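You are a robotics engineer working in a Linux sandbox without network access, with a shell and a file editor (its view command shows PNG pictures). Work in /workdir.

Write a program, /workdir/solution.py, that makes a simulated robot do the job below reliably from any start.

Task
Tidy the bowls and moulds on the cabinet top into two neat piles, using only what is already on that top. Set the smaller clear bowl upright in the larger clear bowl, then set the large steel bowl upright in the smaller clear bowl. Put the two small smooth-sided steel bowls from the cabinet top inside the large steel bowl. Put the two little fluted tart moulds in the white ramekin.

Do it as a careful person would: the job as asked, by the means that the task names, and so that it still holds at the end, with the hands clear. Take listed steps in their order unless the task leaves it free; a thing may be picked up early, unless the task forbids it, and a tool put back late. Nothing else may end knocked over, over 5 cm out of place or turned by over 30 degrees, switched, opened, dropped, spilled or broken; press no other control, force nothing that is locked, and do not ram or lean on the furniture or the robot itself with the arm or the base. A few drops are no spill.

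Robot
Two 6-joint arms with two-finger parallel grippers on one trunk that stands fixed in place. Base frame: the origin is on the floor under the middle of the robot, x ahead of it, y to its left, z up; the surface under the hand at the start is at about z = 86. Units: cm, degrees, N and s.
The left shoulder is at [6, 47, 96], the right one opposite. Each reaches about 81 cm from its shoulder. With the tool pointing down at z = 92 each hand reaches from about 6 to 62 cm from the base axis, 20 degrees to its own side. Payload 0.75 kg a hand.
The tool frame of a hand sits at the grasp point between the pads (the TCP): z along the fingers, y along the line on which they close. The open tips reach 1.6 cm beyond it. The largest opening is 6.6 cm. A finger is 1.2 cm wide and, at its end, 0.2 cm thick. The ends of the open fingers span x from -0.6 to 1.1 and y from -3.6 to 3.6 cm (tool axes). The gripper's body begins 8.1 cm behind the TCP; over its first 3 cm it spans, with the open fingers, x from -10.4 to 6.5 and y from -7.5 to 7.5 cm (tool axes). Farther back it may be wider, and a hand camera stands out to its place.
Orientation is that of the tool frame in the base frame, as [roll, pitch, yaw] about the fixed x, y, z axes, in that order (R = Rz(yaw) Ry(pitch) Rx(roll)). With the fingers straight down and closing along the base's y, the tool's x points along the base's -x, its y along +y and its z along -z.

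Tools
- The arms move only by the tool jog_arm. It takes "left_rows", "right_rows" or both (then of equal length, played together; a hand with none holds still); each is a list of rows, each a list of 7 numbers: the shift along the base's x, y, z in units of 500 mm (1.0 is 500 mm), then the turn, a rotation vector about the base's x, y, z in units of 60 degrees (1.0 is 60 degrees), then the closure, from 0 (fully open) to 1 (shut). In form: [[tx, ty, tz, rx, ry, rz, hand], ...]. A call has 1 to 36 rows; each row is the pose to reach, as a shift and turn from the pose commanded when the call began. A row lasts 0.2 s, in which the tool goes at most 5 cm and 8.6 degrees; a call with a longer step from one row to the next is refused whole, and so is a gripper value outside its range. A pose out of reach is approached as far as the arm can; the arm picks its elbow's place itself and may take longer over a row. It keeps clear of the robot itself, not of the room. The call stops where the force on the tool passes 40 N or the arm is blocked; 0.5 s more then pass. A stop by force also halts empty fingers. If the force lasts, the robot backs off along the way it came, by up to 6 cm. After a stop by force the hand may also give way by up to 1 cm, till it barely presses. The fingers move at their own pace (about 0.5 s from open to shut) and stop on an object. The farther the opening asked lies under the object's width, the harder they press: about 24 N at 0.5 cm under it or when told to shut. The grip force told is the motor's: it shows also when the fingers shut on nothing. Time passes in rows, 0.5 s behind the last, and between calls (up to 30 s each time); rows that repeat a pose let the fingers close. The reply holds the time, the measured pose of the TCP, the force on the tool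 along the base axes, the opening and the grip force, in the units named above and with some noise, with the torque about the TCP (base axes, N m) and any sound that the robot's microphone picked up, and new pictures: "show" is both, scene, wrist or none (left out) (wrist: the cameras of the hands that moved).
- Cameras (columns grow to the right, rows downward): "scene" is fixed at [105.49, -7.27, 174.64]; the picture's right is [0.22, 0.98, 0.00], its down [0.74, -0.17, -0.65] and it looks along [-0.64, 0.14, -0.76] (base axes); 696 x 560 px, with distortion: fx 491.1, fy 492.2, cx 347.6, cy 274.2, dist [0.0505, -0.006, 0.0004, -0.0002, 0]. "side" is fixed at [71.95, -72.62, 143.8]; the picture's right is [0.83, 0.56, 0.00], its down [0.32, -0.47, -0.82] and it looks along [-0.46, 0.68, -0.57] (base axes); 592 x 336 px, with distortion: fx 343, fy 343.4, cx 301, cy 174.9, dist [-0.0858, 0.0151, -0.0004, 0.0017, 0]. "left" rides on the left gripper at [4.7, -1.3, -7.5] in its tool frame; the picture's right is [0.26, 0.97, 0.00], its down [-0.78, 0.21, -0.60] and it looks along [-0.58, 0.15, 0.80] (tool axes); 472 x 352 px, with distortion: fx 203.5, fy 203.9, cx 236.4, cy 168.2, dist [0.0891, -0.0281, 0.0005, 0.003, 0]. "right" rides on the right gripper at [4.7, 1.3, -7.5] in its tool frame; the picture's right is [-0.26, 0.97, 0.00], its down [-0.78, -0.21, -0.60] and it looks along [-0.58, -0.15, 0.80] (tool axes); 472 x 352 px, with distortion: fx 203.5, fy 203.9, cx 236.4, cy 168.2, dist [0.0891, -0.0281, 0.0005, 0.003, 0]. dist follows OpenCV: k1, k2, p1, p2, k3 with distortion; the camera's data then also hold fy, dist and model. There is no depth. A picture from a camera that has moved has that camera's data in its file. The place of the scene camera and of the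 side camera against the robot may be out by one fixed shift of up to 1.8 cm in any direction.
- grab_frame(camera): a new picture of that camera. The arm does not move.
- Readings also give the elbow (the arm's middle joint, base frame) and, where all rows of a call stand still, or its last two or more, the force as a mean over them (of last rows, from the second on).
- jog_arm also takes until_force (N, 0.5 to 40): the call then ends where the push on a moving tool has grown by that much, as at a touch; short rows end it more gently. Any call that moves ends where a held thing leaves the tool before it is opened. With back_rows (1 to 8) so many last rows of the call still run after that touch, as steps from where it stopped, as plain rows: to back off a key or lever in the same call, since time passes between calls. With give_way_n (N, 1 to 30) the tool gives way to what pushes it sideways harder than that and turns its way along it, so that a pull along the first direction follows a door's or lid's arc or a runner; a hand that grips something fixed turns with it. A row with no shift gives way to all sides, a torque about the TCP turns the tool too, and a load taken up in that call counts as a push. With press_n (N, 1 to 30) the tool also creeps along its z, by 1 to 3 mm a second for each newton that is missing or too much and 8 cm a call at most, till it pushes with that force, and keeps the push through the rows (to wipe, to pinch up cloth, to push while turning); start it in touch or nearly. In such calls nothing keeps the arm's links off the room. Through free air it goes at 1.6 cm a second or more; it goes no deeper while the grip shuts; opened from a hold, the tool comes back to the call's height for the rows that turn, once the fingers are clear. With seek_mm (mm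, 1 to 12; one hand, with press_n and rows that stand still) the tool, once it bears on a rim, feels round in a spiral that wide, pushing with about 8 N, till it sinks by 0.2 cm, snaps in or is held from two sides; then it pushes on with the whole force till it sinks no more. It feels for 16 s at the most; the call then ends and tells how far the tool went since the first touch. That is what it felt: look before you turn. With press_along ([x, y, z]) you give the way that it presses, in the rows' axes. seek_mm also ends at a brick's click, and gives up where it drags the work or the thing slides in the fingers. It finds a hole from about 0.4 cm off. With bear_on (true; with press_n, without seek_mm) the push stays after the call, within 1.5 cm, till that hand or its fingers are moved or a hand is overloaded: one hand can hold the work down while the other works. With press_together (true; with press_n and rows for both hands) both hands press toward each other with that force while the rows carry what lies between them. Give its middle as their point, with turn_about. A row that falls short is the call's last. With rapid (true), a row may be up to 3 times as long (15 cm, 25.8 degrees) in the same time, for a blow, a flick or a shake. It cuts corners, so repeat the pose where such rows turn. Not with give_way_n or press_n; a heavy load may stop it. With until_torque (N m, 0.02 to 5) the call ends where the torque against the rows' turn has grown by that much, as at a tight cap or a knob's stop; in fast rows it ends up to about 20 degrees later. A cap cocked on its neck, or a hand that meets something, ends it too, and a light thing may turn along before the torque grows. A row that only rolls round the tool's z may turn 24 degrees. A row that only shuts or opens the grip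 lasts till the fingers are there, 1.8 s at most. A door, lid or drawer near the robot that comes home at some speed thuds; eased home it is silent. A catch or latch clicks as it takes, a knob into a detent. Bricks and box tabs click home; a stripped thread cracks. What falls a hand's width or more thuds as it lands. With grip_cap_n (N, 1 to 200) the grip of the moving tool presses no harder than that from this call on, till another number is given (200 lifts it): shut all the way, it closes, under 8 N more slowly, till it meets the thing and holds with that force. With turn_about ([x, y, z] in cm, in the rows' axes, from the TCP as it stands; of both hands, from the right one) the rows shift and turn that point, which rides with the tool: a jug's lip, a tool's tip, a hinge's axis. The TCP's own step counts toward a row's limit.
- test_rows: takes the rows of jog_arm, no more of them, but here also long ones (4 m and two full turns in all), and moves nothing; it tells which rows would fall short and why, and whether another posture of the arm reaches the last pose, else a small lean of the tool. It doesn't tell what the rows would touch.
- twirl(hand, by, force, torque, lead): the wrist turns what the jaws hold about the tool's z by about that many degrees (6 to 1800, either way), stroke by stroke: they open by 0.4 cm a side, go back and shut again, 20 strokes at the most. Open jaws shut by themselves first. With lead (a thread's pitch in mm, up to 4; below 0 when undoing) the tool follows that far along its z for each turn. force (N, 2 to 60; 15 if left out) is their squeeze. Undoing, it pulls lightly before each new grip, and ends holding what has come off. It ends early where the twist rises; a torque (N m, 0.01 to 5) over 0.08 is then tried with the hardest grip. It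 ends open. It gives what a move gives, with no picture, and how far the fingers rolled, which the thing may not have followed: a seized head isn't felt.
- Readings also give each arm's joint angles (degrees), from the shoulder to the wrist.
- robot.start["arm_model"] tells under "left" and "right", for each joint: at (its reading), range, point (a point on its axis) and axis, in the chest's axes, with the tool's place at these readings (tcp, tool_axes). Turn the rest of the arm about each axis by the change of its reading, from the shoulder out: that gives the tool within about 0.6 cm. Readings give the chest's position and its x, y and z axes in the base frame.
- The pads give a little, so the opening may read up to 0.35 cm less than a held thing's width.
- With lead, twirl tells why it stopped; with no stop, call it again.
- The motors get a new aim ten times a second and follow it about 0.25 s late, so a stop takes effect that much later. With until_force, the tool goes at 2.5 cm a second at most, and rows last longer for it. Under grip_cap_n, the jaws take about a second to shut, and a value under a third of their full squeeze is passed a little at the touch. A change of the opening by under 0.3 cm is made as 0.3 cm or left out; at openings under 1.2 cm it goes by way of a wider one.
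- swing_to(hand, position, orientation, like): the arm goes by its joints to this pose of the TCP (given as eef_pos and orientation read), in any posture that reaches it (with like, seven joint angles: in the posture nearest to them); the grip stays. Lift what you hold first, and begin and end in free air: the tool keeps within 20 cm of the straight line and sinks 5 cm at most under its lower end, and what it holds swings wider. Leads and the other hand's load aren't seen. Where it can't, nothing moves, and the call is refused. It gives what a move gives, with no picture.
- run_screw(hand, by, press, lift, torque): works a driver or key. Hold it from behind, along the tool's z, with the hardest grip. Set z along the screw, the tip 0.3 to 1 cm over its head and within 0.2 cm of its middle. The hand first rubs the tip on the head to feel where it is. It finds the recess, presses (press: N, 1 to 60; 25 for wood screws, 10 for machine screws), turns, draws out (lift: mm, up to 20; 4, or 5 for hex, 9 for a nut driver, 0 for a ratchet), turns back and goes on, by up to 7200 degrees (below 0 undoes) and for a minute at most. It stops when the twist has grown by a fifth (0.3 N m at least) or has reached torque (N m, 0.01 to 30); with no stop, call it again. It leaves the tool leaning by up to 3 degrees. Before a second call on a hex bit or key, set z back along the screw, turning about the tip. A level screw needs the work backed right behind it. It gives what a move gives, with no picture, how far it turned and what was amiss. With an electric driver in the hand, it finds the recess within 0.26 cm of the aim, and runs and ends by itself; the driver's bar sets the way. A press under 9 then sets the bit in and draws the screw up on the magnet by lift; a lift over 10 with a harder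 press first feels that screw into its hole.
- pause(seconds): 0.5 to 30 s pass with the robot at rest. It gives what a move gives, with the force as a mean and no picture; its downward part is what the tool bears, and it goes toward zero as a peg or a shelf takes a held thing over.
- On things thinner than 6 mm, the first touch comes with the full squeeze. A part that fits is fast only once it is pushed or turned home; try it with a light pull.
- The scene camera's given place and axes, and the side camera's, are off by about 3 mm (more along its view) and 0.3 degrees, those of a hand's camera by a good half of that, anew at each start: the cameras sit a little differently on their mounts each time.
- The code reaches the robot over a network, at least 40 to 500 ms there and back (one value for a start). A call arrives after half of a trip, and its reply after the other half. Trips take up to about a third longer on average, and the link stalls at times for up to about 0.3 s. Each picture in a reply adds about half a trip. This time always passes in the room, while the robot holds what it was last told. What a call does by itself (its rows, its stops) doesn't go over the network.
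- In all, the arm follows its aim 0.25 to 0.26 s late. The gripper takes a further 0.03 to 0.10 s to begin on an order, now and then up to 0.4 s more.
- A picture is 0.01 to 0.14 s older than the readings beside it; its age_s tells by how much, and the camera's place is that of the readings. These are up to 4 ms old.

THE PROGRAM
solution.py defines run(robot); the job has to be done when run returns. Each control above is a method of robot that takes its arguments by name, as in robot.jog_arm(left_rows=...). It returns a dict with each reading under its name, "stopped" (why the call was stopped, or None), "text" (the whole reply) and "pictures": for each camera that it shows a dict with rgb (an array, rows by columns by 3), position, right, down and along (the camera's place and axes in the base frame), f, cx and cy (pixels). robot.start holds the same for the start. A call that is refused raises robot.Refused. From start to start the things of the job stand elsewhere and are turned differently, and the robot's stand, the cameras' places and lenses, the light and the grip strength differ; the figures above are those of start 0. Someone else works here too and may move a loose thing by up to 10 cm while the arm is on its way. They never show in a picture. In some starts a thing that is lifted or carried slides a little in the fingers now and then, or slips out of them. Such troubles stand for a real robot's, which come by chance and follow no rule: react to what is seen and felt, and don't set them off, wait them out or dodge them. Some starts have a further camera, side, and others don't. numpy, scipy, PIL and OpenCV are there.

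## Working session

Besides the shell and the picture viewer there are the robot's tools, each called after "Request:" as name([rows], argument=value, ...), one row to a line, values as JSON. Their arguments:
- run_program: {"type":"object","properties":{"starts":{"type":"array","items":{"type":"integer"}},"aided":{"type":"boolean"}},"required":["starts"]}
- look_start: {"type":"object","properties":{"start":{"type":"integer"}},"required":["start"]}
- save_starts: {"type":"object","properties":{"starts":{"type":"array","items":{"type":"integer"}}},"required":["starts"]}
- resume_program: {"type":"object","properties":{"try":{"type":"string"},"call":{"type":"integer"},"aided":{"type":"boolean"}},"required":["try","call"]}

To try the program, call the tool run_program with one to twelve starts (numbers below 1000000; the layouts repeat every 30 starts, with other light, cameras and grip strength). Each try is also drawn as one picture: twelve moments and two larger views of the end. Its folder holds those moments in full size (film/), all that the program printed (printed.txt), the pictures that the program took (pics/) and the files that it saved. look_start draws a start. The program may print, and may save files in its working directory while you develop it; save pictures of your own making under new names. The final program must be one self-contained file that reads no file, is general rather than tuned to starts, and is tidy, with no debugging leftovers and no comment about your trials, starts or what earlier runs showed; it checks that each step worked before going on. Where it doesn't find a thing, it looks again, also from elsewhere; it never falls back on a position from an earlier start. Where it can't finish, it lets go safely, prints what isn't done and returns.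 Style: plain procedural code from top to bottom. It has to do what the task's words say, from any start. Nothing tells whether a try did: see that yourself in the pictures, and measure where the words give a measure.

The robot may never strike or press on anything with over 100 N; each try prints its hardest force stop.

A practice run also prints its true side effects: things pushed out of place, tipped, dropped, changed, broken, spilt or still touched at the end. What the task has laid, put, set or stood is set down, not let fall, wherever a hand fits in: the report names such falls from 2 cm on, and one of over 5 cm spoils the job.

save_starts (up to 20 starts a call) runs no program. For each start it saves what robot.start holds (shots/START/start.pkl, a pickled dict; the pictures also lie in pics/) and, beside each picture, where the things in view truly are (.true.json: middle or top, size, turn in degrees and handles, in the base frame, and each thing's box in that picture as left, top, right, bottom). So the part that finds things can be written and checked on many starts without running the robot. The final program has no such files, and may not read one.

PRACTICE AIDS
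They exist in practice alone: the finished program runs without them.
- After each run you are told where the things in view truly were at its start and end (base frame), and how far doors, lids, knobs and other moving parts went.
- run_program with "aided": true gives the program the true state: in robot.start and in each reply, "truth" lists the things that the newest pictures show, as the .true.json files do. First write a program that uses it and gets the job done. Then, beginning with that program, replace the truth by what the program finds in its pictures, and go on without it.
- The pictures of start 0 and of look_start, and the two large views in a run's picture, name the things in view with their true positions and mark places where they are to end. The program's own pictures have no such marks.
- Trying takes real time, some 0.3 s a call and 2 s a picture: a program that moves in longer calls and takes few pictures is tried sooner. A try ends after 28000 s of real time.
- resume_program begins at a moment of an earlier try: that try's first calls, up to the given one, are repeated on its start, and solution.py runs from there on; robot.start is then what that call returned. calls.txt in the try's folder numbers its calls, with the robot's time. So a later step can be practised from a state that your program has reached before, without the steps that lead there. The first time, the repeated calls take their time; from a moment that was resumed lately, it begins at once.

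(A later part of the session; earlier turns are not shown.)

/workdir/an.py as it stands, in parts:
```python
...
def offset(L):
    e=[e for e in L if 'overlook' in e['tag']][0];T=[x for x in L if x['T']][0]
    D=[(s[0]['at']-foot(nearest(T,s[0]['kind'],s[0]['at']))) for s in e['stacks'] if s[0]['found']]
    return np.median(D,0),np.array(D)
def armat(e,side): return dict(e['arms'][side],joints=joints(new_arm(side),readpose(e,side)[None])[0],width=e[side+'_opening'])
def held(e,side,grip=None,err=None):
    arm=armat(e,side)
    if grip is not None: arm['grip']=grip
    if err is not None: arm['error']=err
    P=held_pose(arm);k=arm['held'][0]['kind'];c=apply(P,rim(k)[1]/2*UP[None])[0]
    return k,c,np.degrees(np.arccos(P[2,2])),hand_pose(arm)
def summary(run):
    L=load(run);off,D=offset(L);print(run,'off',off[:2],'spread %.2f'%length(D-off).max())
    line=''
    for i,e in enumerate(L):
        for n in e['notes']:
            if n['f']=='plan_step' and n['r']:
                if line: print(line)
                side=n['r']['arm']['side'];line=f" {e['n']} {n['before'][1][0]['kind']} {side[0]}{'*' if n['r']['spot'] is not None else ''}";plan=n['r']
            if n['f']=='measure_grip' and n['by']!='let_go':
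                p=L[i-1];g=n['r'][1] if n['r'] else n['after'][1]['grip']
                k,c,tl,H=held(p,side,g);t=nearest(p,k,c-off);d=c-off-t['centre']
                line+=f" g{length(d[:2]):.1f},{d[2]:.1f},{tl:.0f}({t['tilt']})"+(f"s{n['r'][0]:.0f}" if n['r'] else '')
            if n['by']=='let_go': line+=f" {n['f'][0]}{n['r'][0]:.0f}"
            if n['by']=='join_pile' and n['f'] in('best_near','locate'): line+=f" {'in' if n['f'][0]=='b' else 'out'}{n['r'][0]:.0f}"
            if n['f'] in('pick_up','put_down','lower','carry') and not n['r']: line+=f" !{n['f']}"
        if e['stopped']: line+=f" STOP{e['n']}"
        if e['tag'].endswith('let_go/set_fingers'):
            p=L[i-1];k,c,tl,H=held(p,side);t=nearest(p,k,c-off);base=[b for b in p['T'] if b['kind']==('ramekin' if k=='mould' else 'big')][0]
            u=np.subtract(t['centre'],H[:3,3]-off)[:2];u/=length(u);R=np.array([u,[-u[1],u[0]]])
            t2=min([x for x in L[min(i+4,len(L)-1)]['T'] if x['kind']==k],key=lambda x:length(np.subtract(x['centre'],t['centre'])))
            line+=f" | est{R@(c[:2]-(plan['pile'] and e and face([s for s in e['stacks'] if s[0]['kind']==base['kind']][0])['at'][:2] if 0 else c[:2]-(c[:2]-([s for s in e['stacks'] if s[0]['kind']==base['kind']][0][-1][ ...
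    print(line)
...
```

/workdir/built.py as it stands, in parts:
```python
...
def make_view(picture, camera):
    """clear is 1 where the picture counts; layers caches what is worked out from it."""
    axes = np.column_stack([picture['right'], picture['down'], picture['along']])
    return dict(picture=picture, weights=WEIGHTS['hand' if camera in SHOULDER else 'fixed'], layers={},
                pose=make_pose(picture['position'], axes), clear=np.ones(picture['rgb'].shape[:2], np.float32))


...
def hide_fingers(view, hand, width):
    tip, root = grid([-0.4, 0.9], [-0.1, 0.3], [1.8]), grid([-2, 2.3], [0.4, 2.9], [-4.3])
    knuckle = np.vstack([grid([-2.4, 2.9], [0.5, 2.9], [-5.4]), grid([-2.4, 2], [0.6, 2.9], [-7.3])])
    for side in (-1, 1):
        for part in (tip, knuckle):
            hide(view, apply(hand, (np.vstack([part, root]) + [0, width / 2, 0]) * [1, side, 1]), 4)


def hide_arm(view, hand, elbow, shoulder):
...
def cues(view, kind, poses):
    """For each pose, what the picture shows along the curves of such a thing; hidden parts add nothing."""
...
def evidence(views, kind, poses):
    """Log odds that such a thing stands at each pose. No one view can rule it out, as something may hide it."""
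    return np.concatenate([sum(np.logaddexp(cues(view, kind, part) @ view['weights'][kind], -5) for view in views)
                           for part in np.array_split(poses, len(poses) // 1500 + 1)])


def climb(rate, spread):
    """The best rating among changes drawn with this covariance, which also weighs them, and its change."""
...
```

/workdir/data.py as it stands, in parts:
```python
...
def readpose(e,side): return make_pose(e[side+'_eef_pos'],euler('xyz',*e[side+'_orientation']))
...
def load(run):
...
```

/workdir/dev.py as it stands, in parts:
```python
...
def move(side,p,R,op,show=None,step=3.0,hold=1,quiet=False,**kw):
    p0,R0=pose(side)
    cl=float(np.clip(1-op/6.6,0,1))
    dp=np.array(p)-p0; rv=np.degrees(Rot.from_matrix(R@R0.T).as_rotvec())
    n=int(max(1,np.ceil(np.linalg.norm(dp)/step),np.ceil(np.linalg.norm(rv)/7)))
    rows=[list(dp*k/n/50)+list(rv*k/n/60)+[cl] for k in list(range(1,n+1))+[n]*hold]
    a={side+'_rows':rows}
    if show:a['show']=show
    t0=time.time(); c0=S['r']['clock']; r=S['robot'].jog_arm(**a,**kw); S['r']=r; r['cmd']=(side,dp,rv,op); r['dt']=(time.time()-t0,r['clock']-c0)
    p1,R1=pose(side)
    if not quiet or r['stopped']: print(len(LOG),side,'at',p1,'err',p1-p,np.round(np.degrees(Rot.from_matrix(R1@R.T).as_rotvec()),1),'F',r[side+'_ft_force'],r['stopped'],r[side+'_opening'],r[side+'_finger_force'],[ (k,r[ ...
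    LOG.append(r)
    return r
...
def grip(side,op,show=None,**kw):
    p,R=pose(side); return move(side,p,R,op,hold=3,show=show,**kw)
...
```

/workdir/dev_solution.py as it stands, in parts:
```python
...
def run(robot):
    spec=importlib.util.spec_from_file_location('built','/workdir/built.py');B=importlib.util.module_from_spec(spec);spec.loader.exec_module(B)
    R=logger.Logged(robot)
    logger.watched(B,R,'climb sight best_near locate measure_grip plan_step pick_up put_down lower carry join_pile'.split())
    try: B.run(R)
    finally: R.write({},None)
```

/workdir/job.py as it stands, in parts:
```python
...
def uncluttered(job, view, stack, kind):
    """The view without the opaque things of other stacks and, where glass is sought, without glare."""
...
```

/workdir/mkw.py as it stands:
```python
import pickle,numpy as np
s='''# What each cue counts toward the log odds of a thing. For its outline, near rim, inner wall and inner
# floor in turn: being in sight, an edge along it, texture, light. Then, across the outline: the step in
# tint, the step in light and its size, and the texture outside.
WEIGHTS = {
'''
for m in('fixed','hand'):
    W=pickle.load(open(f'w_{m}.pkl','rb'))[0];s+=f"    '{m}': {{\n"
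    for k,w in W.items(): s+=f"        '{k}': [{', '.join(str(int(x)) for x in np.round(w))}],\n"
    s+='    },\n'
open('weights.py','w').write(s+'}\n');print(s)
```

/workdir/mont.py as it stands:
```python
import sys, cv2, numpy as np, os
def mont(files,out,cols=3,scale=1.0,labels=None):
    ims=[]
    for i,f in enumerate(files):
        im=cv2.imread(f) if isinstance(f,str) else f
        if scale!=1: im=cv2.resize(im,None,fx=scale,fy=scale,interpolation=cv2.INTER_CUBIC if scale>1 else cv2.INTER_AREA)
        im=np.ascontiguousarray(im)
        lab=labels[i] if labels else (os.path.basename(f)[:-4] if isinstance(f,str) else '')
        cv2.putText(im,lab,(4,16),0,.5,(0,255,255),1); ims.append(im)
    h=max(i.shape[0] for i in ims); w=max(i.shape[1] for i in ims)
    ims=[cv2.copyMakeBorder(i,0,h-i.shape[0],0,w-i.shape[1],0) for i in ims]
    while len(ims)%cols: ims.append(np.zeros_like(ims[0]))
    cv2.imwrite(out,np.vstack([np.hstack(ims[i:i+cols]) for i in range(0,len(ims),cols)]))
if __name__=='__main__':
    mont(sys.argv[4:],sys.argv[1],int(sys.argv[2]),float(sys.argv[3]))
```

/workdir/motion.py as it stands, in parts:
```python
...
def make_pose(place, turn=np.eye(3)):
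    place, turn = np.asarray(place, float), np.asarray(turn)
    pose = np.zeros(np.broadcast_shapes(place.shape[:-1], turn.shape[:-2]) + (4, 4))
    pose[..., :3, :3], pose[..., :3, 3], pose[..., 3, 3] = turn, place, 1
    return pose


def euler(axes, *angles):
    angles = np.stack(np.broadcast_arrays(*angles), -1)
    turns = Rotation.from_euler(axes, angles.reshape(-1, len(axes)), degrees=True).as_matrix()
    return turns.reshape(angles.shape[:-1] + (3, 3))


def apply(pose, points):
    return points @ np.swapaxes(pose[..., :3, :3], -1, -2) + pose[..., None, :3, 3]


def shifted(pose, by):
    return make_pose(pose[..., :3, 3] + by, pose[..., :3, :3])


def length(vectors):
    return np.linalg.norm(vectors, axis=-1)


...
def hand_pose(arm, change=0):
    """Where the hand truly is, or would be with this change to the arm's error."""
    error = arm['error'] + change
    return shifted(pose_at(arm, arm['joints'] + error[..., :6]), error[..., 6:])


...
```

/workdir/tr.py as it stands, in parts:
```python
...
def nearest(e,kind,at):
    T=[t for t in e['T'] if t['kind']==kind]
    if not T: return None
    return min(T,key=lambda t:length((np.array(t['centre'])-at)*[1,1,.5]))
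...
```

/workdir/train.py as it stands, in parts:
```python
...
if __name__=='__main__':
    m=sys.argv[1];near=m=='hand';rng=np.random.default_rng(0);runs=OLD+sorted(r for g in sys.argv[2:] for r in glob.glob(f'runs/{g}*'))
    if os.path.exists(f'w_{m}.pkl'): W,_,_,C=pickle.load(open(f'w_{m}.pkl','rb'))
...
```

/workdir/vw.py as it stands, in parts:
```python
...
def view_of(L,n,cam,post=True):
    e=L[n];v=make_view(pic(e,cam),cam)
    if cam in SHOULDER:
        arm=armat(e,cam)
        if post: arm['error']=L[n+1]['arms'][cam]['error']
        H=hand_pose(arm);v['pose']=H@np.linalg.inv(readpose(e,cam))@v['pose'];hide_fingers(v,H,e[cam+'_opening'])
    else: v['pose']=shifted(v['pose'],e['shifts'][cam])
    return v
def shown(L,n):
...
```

```bash
cd /workdir && python3 mkw.py > /dev/null && cat > hb.py <<'E'
from vw import *
def cases(run):
    L=load(run);off,_=offset(L);out=[]
    for i,e in enumerate(L):
        for n in e['notes']:
            if n['f']=='plan_step' and n['r']: nominal=n['r']['grip']
        if e['tag'] in('held_views/hand_view','put_down/held_views/hand_view'):
            side=e['call']['camera'];fx={};j=i+1
            while 'camera' in(L[j]['call'] or {}): fx.setdefault(L[j]['call']['camera'],j);j+=1
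            arms={s:armat(e,s) for s in SHOULDER};arm=arms[side];arm['error']=L[j]['arms'][side]['error'];k=arm['held'][0]['kind']
            job=dict(arms=arms,stacks=e['stacks']);views=[]
            for cam,j in fx.items():
                v=view_of(L,j,cam)
                for a in arms.values(): hide_arm(v,hand_pose(a),np.array(e[a['side']+'_elbow']),a['shoulder'])
                views.append(uncluttered(job,v,arm['held'],k))
            hv=make_view(pic(e,side),side);H=hand_pose(arm);hv['pose']=H@np.linalg.inv(readpose(e,side))@hv['pose'];hide_fingers(hv,H,arm['width'])
            c=apply(H@np.linalg.inv(nominal),rim(k)[1]/2*UP[None])[0];t=nearest(e,k,c-off)
            yield dict(run=run,n=i,kind=k,gate='put' in e['tag'],H=H,nominal=nominal,hv=hv,fixed=views,true=np.array(t['centre'])+off,tilt=t['tilt'],arm=arm)
def wallframe(k,grip):
    inward=-np.sign(grip[1,3]);r,h=rim(k);W=euler('X',inward*KINDS[k]['lean'])
    return make_pose(np.array([0,-inward*r,h])-KINDS[k]['bite']/2*W[:,2],W)
def estimate(c,sig,hs,usehand=True,usefixed=True):
    k=c['kind'];W=wallframe(k,c['nominal']);base=c['H']@np.linalg.inv(c['nominal'])@W;Wi=np.linalg.inv(W)
    P=lambda x:base@make_pose(x[...,:3],Rotation.from_rotvec(x[...,3:6],degrees=True).as_matrix())@Wi
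    def rate(x):
        p=P(x);return (evidence([c['hv']],k,p) if usehand else 0)+(evidence(c['fixed'],k,shifted(p,x[:,6:])) if usefixed and c['fixed'] else 0)
    sc,x=climb(rate,np.diag(np.r_[sig,[hs]*3]**2));return sc,shifted(P(x),x[6:]),x
def err(c,p):
    d=apply(p,rim(c['kind'])[1]/2*UP[None])[0]-c['true'];return [length(d[:2]),d[2],np.degrees(np.arccos(p[2,2]))-c['tilt']]
if __name__=='__main__':
    R=[]
    for r in sorted(glob.glob('runs/009*'))[int(sys.argv[1])::2]:
        for c in cases(r):
            sig=[.3,.1,.35,2.5,5,8];o=dict(run=r,n=c['n'],kind=c['kind'],gate=c['gate'],nf=len(c['fixed']),nom=err(c,c['H']@np.linalg.inv(c['nominal']))+[0])
            for name,a in(('hand',(.01,True,False)),('fixed',(.4,False,True)),('both',(.4,True,True))):
                if name=='hand' or c['fixed']: sc,p,x=estimate(c,sig,*a);o[name]=err(c,p)+[sc];o['x'+name]=x
            R.append(o)
    pickle.dump(R,open(f'/tmp/hb{sys.argv[1]}.pkl','wb'))
E
cat > hb2.py <<'E'
import pickle,numpy as np
np.set_printoptions(precision=1,suppress=True,linewidth=200)
R=sum((pickle.load(open(f'/tmp/hb{i}.pkl','rb')) for i in(0,1)),[])
for k in('mid','steel','cup','mould'):
  for g in(False,True):
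    S=[o for o in R if o['kind']==k and o['gate']==g and o['nf']];print(k,'gate' if g else 'lift',len(S),end=': ')
    for m in [m for m in R[0] if m[0]!='x' and isinstance(R[0][m],list)]:
        E=np.array([o[m] for o in S if m in o])
        if len(E): print(m,'xy%.1f/%.1f/%.1f z%.1f±%.1f t%.0f±%.0f s%.0f/%.0f'%(*np.percentile(E[:,0],[50,90,100]),E[:,1].mean(),E[:,1].std(),E[:,2].mean(),E[:,2].std(),*np.percentile(E[:,3],[10,50])),end=' | ')
    print()
E
export OMP_NUM_THREADS=1 OPENBLAS_NUM_THREADS=1; time (python3 hb.py 0 & python3 hb.py 1; wait); python3 hb2.py
```

```text
mid lift 14: nom xy0.9/1.5/2.6 z0.0±0.5 t-1±1 s0/0 | hand xy1.0/1.8/2.7 z0.1±0.5 t0±1 s-2/1 | fixed xy0.4/0.5/0.7 z0.1±0.2 t0±1 s7/16 | both xy0.4/0.5/0.5 z0.0±0.2 t-0±1 s7/14 | 
mid gate 14: nom xy0.6/1.5/2.4 z0.1±0.5 t-0±2 s0/0 | hand xy0.8/1.9/3.2 z0.3±0.6 t-1±2 s-3/-1 | fixed xy0.2/0.4/0.8 z0.2±0.2 t0±1 s5/10 | both xy0.2/0.4/3.1 z0.1±0.2 t0±1 s1/7 | 
steel lift 15: nom xy0.8/1.5/2.0 z0.1±0.4 t-3±2 s0/0 | hand xy0.7/1.1/1.9 z-0.1±0.2 t-1±2 s1/3 | fixed xy0.4/0.6/0.7 z-0.0±0.2 t-1±2 s11/17 | both xy0.4/0.6/0.7 z-0.1±0.2 t-0±2 s13/18 | 
steel gate 13: nom xy0.9/1.2/1.7 z0.1±0.5 t-4±2 s0/0 | hand xy0.9/1.4/1.7 z-0.0±0.6 t-3±3 s0/4 | fixed xy0.5/0.8/1.3 z0.0±0.5 t-1±2 s0/10 | both xy0.3/0.9/1.0 z-0.1±0.3 t-1±2 s5/12 | 
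cup lift 26: nom xy0.4/0.9/0.9 z-0.1±0.2 t-2±2 s0/0 | hand xy0.4/0.6/0.8 z-0.0±0.1 t-0±2 s3/5 | fixed xy0.3/0.6/0.8 z-0.0±0.1 t1±2 s8/12 | both xy0.3/0.5/0.7 z-0.0±0.1 t0±2 s12/16 | 
cup gate 15: nom xy0.6/1.0/1.3 z-0.0±0.3 t-2±3 s0/0 | hand xy0.5/1.0/1.0 z0.0±0.2 t-2±2 s2/5 | fixed xy0.5/0.8/1.1 z0.1±0.3 t-2±3 s-0/2 | both xy0.5/0.7/1.0 z0.0±0.2 t-2±3 s3/6 | 
mould lift 24: nom xy0.4/0.7/0.7 z0.0±0.1 t-2±2 s0/0 | hand xy0.4/0.6/0.7 z-0.1±0.1 t-0±3 s2/3 | fixed xy0.3/0.5/0.7 z-0.1±0.1 t1±2 s6/9 | both xy0.3/0.5/0.7 z-0.1±0.1 t0±2 s8/12 | 
mould gate 2: nom xy0.6/0.6/0.6 z0.4±0.5 t1±3 s0/0 | hand xy0.5/0.7/0.7 z0.0±0.1 t3±2 s2/2 | fixed xy0.6/0.7/0.7 z0.3±0.5 t0±4 s1/1 | both xy0.4/0.4/0.4 z0.1±0.2 t2±3 s1/2 | 
real	0m32.825s
user	1m1.009s
sys	0m0.846s
```

```bash
cd /workdir && cat > slips.py <<'E'
from an import *
def slips(run):
    L=load(run);o=[];prev=None
    for e in L:
        if e['stopped'] and 'left the tool' in e['stopped']: o.append(f"LEFT {e['n']} {e['tag']}")
        c=e['call'] or {};side=[s for s in SHOULDER if s+'_rows' in c]
        if not side or not e.get('truth'): continue
        side=side[0];w=e[side+'_opening'];H=readpose(e,side)
        if not(.07<w<1.5 and e[side+'_finger_force']>10): prev=None;continue
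        t=min((t for t in e['T'] if t['kind'] not in('big','ramekin')),key=lambda t:abs(length(np.subtract(t['centre'],H[:3,3]))-np.hypot(rim(t['kind'])[0],rim(t['kind'])[1]/2))+(0 if prev is None or prev[0]==t['kind'] else 9)+(0 if 'arms' not in e or not e['arms'][side].get('held') or not isinstance(e['arms'][side]['held'],list) or e['arms'][side]['held'][0]['kind']==t['kind'] else 9))
        p=apply(np.linalg.inv(H),np.array([t['centre']]))[0]
        if prev is not None and length(p-prev[1])>.7: o.append(f"{t['kind']} {e['n']} {e['tag'].replace('put_down/','').replace('/follow','')} {(p-prev[1]).round(1)} w{prev[2]}>{w}")
        prev=t['kind'],p,w
    print(run[5:],'; '.join(o))
for g in sys.argv[1:]:
    for r in sorted(glob.glob('runs/'+g+'*')): slips(r)
E
python3 slips.py 006 007 009 | cut -c1-420
```

```text
006_start0 cup 281 carry [ 0.5 -0.1  0.6] w0.46>0.17
006_start10 steel 47 lift [-0.6  0.4  0.6] w0.67>0.59; steel 50 carry [-1.   0.6 -0.3] w0.59>0.59; LEFT 184 close
006_start13 mid 18 lift [ 0.4 -0.6  1.6] w0.22>0.31; mid 23 carry [ 0.5 -0.4  1.2] w0.22>0.22; mid 24 carry [-0.5  0.4 -1.2] w0.22>0.22; mould 145 carry [ 0.7 -0.2  0.2] w0.15>0.15
006_start15 cup 127 carry [0.  0.2 0.7] w0.21>0.21
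006_start2 cup 152 carry [ 0.4 -0.4 -0.4] w0.21>0.21
006_start21 mid 37 lift [0.3 0.4 0.5] w0.7>0.68; steel 66 lift [0.3 0.4 0.6] w0.62>0.57; cup 129 carry [ 0.6 -0.7  0.4] w0.16>0.16; LEFT 168 retreat
006_start26 cup 82 carry [-2.   0.5 -0.9] w0.15>0.15; cup 83 carry [ 1.1 -0.2  0.8] w0.15>0.15
006_start3 
006_start5 mid 18 lift [-0.4 -0.6  0.6] w0.3>0.22; mid 21 carry [-0.4 -0.8  0.1] w0.22>0.22; mid 22 carry [-0.7 -0.   0.7] w0.22>0.22; cup 78 carry [ 0.   0.5 -0.6] w0.22>0.22; mould 137 carry [-0.7 -0.4 -0.3] w0.37>0.37
006_start9 mid 17 carry [ 0.2 -0.3  0.9] w0.34>0.34; mid 18 carry [-0.4  0.1 -0.7] w0.34>0.33
007_start3 mid 31 carry/travel [ 0.6  0.4 -0.2] w0.21>0.21; cup 117 carry/travel [-0.7 -0.  -0.1] w0.66>0.66
007_start36 
009_start31 mid 27 carry/travel [-1.3 -0.5 -0.3] w0.81>0.81; steel 69 carry/travel [ 0.1 -0.1  0.9] w0.23>0.2; steel 76 lower [ 0.  -0.3 -1.3] w0.2>0.41; cup 118 carry/travel [-1.3 -0.2 -0.4] w0.81>0.81
009_start32 mid 31 carry/travel [ 0.5  0.5 -0.3] w0.62>0.62
009_start34 steel 102 carry/travel [ 0.8 -0.7 -0.5] w0.37>0.37; steel 110 lower [ 0.3 -0.1 -0.7] w0.34>0.37; steel 111 carry/travel [-0.6  0.3  0.7] w0.37>0.31; steel 118 lower [ 0.1 -0.1 -0.7] w0.31>0.31; cup 142 carry/travel [ 0.6  0.7 -0.1] w0.74>0.74; cup 192 carry/travel [ 0.9  0.  -0.1] w0.81>0.81; mould 225 carry/travel [1.9 0.3 0.4] w0.47>0.47
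009_start36 cup 119 carry/travel [ 0.8  0.2 -0.2] w0.39>0.39
009_start37 mid 31 carry/travel [ 0.9  0.6 -0.3] w0.63>0.63; cup 121 carry/travel [-1.  -0.4 -0. ] w0.21>0.21
009_start38 
009_start40 steel 67 carry/travel [-0.9  0.3 -0.2] w0.78>0.78
009_start47 
009_start50 mid 33 carry/travel [ 0.8  1.1 -0.6] w0.22>0.22; steel 66 carry/travel [ 1.1 -0.1  0.1] w0.32>0.32; steel 100 pick_up [ 0.6 -0.2  1. ] w0.48>0.19; steel 104 carry/travel [-1.  -0.4  0.3] w0.19>0.19; cup 132 carry/travel [-1.2  0.   0.2] w0.19>0.19; cup 160 carry/travel [-1.2 -0.1  0.1] w0.26>0.22
009_start51 
009_start52 mid 28 pick_up [ 0.4 -0.3  1.3] w0.25>0.21; steel 84 pick_up [-0.3 -0.   0.9] w0.21>0.21; cup 113 carry/travel [ 0.7 -0.1  0.1] w0.16>0.16; mould 173 carry/travel [0.2 0.1 0.9] w0.16>0.16
009_start58 mid 23 pick_up [ 0.5 -0.2  1. ] w0.2>0.2; mould 138 carry/travel [ 0.8 -0.1  0.1] w0.48>0.17; mould 160 carry/travel [ 0.4 -0.1  0.5] w0.14>0.14
```

```bash
cd /workdir && cat > cup2.py <<'E'
from an import *
np.set_printoptions(precision=1)
for r in sorted(r for g in sys.argv[2:] for r in glob.glob(f'runs/{g}*')):
    L=load(r);off,_=offset(L);K=sys.argv[1]
    for i,e in enumerate(L):
        if e['tag'].endswith('let_go/set_fingers'):
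            side=[s for s in SHOULDER if s+'_rows' in e['call']][0];arm=e['arms'][side]
            C=sorted([t for t in L[i-1]['T'] if t['kind']==K],key=lambda t:t['centre'][2])
            if arm['held'][0]['kind']==K and length(np.subtract(C[0]['centre'],C[1]['centre'])[:2])<3:
                k,c,tl,H=held(L[i-1],side);P=[s for s in e['stacks'] if s[0]['kind']==('big' if K=='cup' else 'ramekin')][0]
                u=(c-H[:3,3])[:2];u/=length(u);R=np.array([u,[-u[1],u[0]]])
                seq=[sorted([t for t in L[j]['T'] if t['kind']==K],key=lambda t:t['centre'][2]) for j in(i-2,i-1,i,i+1,-1)]
                print(r[5:],'lean',R@H[:2,2],'est',R@(c-P[-1]['at'])[:2],'z%.1f t%.0f |'%(c[2],tl),' '.join(f"{R@np.subtract(s[-1]['centre'],s[0]['centre'])[:2]}z{s[-1]['centre'][2]}t{s[-1]['tilt']}" for s in seq).replace('  ',' '))
E
python3 cup2.py cup 007 009;python3 cup2.py mould 007 009
```

```text
007_start3 lean [0.3 0.6] est [-0.1 -0.1] z92.7 t1 | [ 0.2 -0.2]z95.0t2 [ 0.3 -0.2]z92.2t2 [ 0.3 -0.2]z92.1t2 [ 0.4 -0. ]z92.1t1 [ 0.4 -0. ]z92.1t1
009_start31 lean [0.2 0.7] est [ 0.1 -0. ] z92.8 t2 | [0. 0.2]z95.6t4 [0.2 0.1]z92.7t6 [0.2 0.1]z92.1t4 [0.2 0.1]z92.1t4 [0.2 0.1]z92.1t4
009_start32 lean [0.2 0.5] est [-0.2 -0.1] z92.8 t0 | [-0.9 0.1]z95.1t8 [-0.9 0.1]z92.4t8 [-0.9 0.3]z92.2t3 [-1.  0.2]z92.2t9 [-1.  0.2]z92.2t9
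009_start34 lean [ 0.1 -0.7] est [-0.3 -0.3] z92.5 t1 | [-0.4 0.2]z95.8t8 [-0.9 -0.2]z92.6t8 [-0.8 -0.4]z92.3t8 [-0.9 -0.4]z92.2t10 [-0.9 -0.4]z92.2t10
009_start36 lean [ 0.1 -0.5] est [-0.1  0.1] z92.2 t0 | [0.1 0.1]z95.3t1 [-0.1 0.2]z92.1t1 [0. 0.1]z92.1t2 [0. 0.1]z92.1t2 [0. 0.1]z92.1t2
009_start37 lean [0.2 0.5] est [-0.2  0.1] z92.3 t0 | [-0.3 0.4]z95.2t9 [-0.2 0.4]z92.2t9 [-0.1 0.4]z92.1t12 [-0.  0.4]z91.9t31 [-0.  0.4]z91.9t31
009_start38 lean [0.2 0.5] est [-0.4 -0.1] z92.3 t1 | [0.3 0.6]z95.6t10 [0. 0.5]z92.4t11 [0.1 0.4]z92.0t12 [0.1 0.5]z91.9t22 [0.1 0.5]z91.9t22
009_start40 lean [0.2 0.6] est [-0.1 -0.1] z92.5 t0 | [-0.5 -0.8]z95.4t8 [-0.7 -0.8]z92.7t7 [-0.7 -0.7]z92.2t4 [-0.6 -0.7]z92.1t9 [-0.6 -0.7]z92.1t9
009_start47 lean [0.1 0.6] est [ 0.1 -0.1] z92.2 t0 | [-0.3 -0.4]z95.2t7 [-0.2 -0.5]z92.1t7 [-0.2 -0.4]z92.1t6 [-0.3 -0.4]z92.1t6 [-0.3 -0.4]z92.1t6
009_start50 lean [0.2 0.6] est [ 0.  -0.1] z92.5 t2 | [-1. -0.7]z96.2t9 [-1.3 -0.9]z92.7t9 [-1.3 -0.7]z92.4t0 [-0.5 -0.1]z91.8t29 [-0.5 -0.1]z91.8t29
009_start51 lean [ 0.2 -0.6] est [-0.3 -0.4] z92.8 t2 | [-0.3 0.4]z95.4t9 [-0.7 -0.2]z92.8t10 [-0.5 -0.1]z92.4t11 [-0.6 -0.4]z92.1t18 [-0.6 -0.4]z92.1t18
009_start52 lean [0.1 0.7] est [ 0.1 -0.2] z93.3 t3 | [-0.3 -0.1]z95.5t8 [-0. -0.2]z93.2t9 [0.2 0.1]z92.0t6 [0.2 0.1]z92.0t6 [0.2 0.1]z92.0t6
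009_start58 lean [0.2 0.5] est [-0.2  0.1] z92.7 t0 | [-0.3 0.2]z95.0t5 [-0.4 0.4]z92.4t6 [-0.2 0.4]z92.1t7 [-0.2 0.4]z92.1t7 [-0.2 0.4]z92.1t7
007_start3 lean [0.3 0. ] est [0.2 0.3] z90.1 t5 | [ 0. -0.4]z93.5t5 [ 0.2 -0.1]z90.2t4 [ 0. -0.1]z89.6t5 [0. 0.]z89.4t12 [0. 0.]z89.4t12
007_start36 lean [0.2 0.1] est [0.1 0.1] z89.7 t5 | [-0.1 -0.2]z93.2t6 [-0.2 -0. ]z90.1t6 [0. 0.]z89.4t5 [ 0.1 -0. ]z89.3t8 [ 0.1 -0. ]z89.3t8
009_start31 lean [0.3 0.1] est [ 0.2 -0.1] z90.1 t3 | [0.4 0.2]z93.1t4 [0.1 0.1]z90.1t5 [0.2 0.1]z90.4t8 [-0.1 0.1]z89.3t3 [-0.1 0.1]z89.3t3
009_start32 lean [ 0.3 -0.1] est [0.1 0. ] z90.5 t2 | [ 0. -0.3]z94.3t3 [ 0. -0.1]z90.7t3 [0. 0.]z89.3t2 [0. 0.]z89.3t2 [0. 0.]z89.3t2
009_start34 lean [0.3 0. ] est [0.1 0.2] z90.0 t6 | [ 0.4 -0.3]z93.5t5 [0.2 0.1]z90.0t5 [0. 0.]z89.5t8 [0. 0.]z89.3t13 [0. 0.]z89.3t13
009_start36 lean [0.3 0.1] est [ 0. -0.] z90.0 t7 | [0.1 0.4]z93.9t6 [-0.  0.2]z90.3t6 [0. 0.]z89.6t10 [0. 0.]z89.3t2 [0. 0.]z89.3t2
009_start37 lean [ 0.3 -0. ] est [0.3 0.1] z91.0 t6 | [-0.2 0.1]z94.0t7 [0. 0.1]z91.4t5 [0. 0.]z89.4t3 [0. 0.]z89.4t3 [0. 0.]z89.4t3
009_start38 lean [ 0.3 -0. ] est [0.4 0.2] z90.3 t6 | [-0.2 0.1]z93.6t5 [-0.2 0.2]z90.4t5 [0. 0.1]z89.3t7 [0. 0.]z89.3t7 [0. 0.]z89.3t7
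009_start40 lean [0.3 0. ] est [-0.1 -0. ] z91.1 t5 | [0.2 0.1]z93.5t8 [ 0. -0.1]z91.3t7 [0. 0.]z89.3t12 [0. 0.]z89.3t12 [0. 0.]z89.3t12
009_start47 lean [0.3 0. ] est [ 0.3 -0. ] z90.2 t7 | [0.2 0. ]z93.4t3 [0.2 0.1]z90.4t3 [0. 0.]z89.3t4 [-0.  0.1]z89.3t3 [-0.  0.1]z89.3t3
009_start50 lean [0.3 0. ] est [ 0.1 -0.1] z90.2 t6 | [0.1 0. ]z93.1t7 [ 0.1 -0.1]z90.4t6 [-0.1 -0.1]z89.5t5 [-0.1 -0.1]z89.4t3 [-0.1 -0.1]z89.4t3
009_start51 lean [ 0.3 -0. ] est [ 0.2 -0. ] z90.2 t6 | [ 0.1 -0.3]z94.1t6 [-0.2 -0.4]z90.7t6 [0. 0.]z89.4t10 [0. 0.1]z89.3t11 [0. 0.1]z89.3t11
009_start52 lean [0.3 0.1] est [ 0.3 -0. ] z90.5 t6 | [ 0.1 -0.2]z93.5t6 [ 0.3 -0.1]z90.6t6 [ 0.1 -0.2]z90.1t1 [-0.1 -0.1]z89.6t22 [-0.1 -0.1]z89.6t22
009_start58 lean [0.3 0.1] est [0.5 0. ] z89.5 t7 | [0.3 0.1]z93.3t4 [0.1 0.1]z89.8t4 [0. 0.]z89.4t5 [0. 0.]z89.3t7 [0. 0.]z89.3t7
```

```bash
cd /workdir && cat > /tmp/g2.py <<'E'
import sys; sys.path.insert(0,'/workdir')
from hb import *
np.set_printoptions(precision=1)
R=sum((pickle.load(open(f'/tmp/hb{i}.pkl','rb')) for i in(0,1)),[])
for r in sorted(glob.glob('runs/009*')):
    L=load(r)
    for i,e in enumerate(L):
        for n in e['notes']:
            if n['f']=='plan_step' and n['r']: nominal=n['r']['grip'];i0=i
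        if e['tag'].endswith('let_go/set_fingers'):
            side=[s for s in SHOULDER if s+'_rows' in e['call']][0];arm=e['arms'][side];p=L[i-2]
            C=sorted([t for t in p['T'] if t['kind']=='cup'],key=lambda t:t['centre'][2])
            if arm['held'][0]['kind']=='cup' and C[0]['centre'][2]>88.5:
                W=wallframe('cup',nominal);d=np.linalg.inv(W)@nominal@np.linalg.inv(arm['grip'])@W
                o=[x for x in R if x['run']==r and i0<x['n']<i]
                print(r[5:],'true',C[1]['tilt'],'nom %.0f'%held(p,side,nominal)[2],'meas %.0f'%held(p,side)[2],'slip',d[:3,3],Rotation.from_matrix(d[:3,:3]).as_rotvec(degrees=True),'new',[x['xhand'][3:6] for x in o],'err',arm['error'][:6],'w',p[side+'_opening'],'tw %.0f'%np.degrees(np.arcsin(nominal[2,0])))
E
python3 /tmp/g2.py | sed 's/array//g; s/  */ /g'
```

```text
009_start31 true 4 nom 5 meas 0 slip [-0.1 -0.1 -0.1] [ 1.2 -4. 0.6] new [([-0.2, 0.4, -0.1]), ([-0.6, 1.4, -3.2])] err [-0.1 0.1 -0.2 -0.2 3.3 4.5] w 0.78 tw 40
009_start32 true 8 nom 6 meas 1 slip [-0.2 -0.1 0.1] [-0.7 -5.9 5.7] new [([ 0.3, -2.3, 0.3]), ([-0.1, -4.2, 6.1])] err [-1.1 0.1 0.1 2.3 1. 1.8] w 0.62 tw 28
009_start34 true 2 nom 1 meas 1 slip [-0.3 -0.2 -0. ] [-0.4 -1.1 -0.1] new [([-0.9, -1.3, -0. ]), ([-2. , 2.3, 0.2])] err [ 0.1 -0.3 -0. -1.4 1.5 2.9] w 0.5 tw 0
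009_start34 true 8 nom 5 meas 2 slip [-0. -0.2 -0. ] [-1.9 -3. -0.8] new [([-1. , 2.1, 2.7]), ([-0.6, 1.6, 3.4])] err [-0.3 0.1 -0.3 1.2 -2.2 -1.3] w 0.81 tw 40
009_start36 true 1 nom 4 meas 0 slip [-0.2 -0.1 -0. ] [-3. -2.1 0.6] new [([-1. , -0.2, 0.8]), ([-1.8, -0.9, 1.7])] err [ 0.1 0.1 -0. -0.7 2.3 0.6] w 0.39 tw -28
009_start37 true 9 nom 8 meas 0 slip [-0.2 -0.1 -0.5] [ 4.7 -4.4 13.3] new [([-0.2, -1.2, 4.1]), ([-1.3, -0.3, 8.5])] err [-0.3 0.1 0.1 0.7 2.7 1.3] w 0.21 tw 28
009_start38 true 10 nom 4 meas 1 slip [-0.2 -0.1 0. ] [-1. -2.2 4.1] new [([ 0.3, -2.4, 2.3]), ([-1.5, 2.3, 0.4])] err [ 0.4 -0.1 0.2 -0.2 -1.2 -2.9] w 0.54 tw 28
009_start40 true 8 nom 1 meas 0 slip [-0.1 -0. -0.3] [1.1 0.2 5.4] new [([0.2, 0.3, 0.5]), ([-0.5, 1.1, 5.8])] err [-0.1 0.1 0.1 0.2 0.8 -2.2] w 0.61 tw 40
009_start47 true 7 nom 7 meas 0 slip [ 0.4 0.3 -0. ] [-0.6 -6.3 -1.8] new [([ 1.7, -3.2, -2.9]), ([-1.2, -4.9, 4.2])] err [ 0.7 -0.3 0. -2.7 -0.3 -0.3] w 0.68 tw -40
009_start50 true 9 nom 1 meas 2 slip [-0.1 -0.1 0. ] [1. 1.2 3.3] new [([-0.2, 1.3, 1.5]), ([0. , 1.4, 5. ])] err [-1.2 -0.2 -0.4 4.1 3. -0.1] w 0.22 tw 40
009_start51 true 4 nom 3 meas 0 slip [0. 0.1 0. ] [2. 3.1 5. ] new [([1.9, 4.2, 4.2]), ([1.1, 2.1, 3.2])] err [ 0. 0.1 -0.1 -1.5 1.3 -2.6] w 0.5 tw 0
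009_start51 true 9 nom 1 meas 1 slip [-0.2 0. -0.2] [-0.2 1.2 -4.8] new [([ 1.7, 1.5, -5.8]), ([ 1.1, 0.6, -4.9])] err [-0.6 0.3 -0.1 2.2 -0.1 2.3] w 0.19 tw 40
009_start52 true 8 nom 8 meas 2 slip [-0.1 0.1 -0. ] [ 4.2 -4.2 2.9] new [([ 2.9, -1.8, 0.4]), ([ 2. , -2.1, 3.8])] err [ 0.1 0.4 0.1 -1. -0.9 1.2] w 0.81 tw 40
009_start58 true 5 nom 5 meas 0 slip [ 0.1 -0.1 0. ] [-5. -0.3 2.7] new [([-1.6, -2. , -0.1]), ([-0.9, 2.3, -0.2])] err [ 0.4 0.2 -0.2 -4.1 1.4 2.3] w 0.14 tw 28
```

```bash
cd /workdir && cat > /tmp/g3.py <<'E'
import sys; sys.path.insert(0,'/workdir')
from vw import *
np.set_printoptions(precision=1)
ims=[];labs=[]
for s in (37,38,50):
    L=load(f'runs/009_start{s}')
    for e in L:
        if e['tag']=='take_stock/overlook/hand_view':
            side=e['call']['camera'];v=view_of(L,e['n'],side);job=dict(arms={},stacks=e['stacks']);o=[]
            for st in e['stacks']:
                k=st[0]['kind'];u=uncluttered(job,v,st,k);vis=cues(u,k,make_pose([st[0]['at']]))[0,0]
                if vis>.1: sc,x=climb(lambda X:evidence([u],k,make_pose(st[0]['at']+X)),np.eye(3));o.append(f'{k} {vis:.1f} {sc:.0f} {x}')
            print(s,side,'; '.join(o));ims.append(shown(L,e['n']));labs.append(f'{s} {side}')
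mont(ims,'v/a.png',3,1,labs)
E
python3 /tmp/g3.py
```

```text
37 left big 0.1 3 [0.9 0.2 0.4]; mid 0.7 6 [-0.1  0.4 -0.3]; cup 0.4 5 [ 1.1 -0.3  0.5]; cup 1.0 7 [ 0.   0.1 -0.4]
37 right big 0.2 3 [-0.1  0.1 -0.5]; steel 1.0 -5 [0. 0. 0.]; ramekin 0.8 13 [ 0.1 -0.1  0.1]; mould 1.0 9 [ 0.  -0.1 -0.4]
38 left big 0.2 4 [-2.2 -0.4 -0.3]; mid 0.8 12 [-0.1 -0.9 -0.2]; cup 0.4 2 [-1.1  0.3 -0. ]; cup 1.0 5 [-0.5  0.4  0.2]
38 right steel 1.0 -2 [-0.3 -0.8 -0. ]; ramekin 0.9 10 [ 0.  -0.1 -0.1]; mould 1.0 5 [-1.2  0.6 -0. ]
50 left big 0.5 -1 [-0.5  0.1  0.1]; mid 0.6 -5 [-0.1  0.2 -0.3]; cup 0.4 5 [-0.1  0.3  0.4]; cup 0.9 8 [-0.1  0.5 -0.9]; ramekin 0.7 9 [-0.1  0.3  0.5]
50 right steel 1.0 3 [0.1 0.5 1.6]; ramekin 0.8 13 [ 0.2  0.1 -0.2]; mould 1.0 3 [ 0.5 -0.4  0.9]
```

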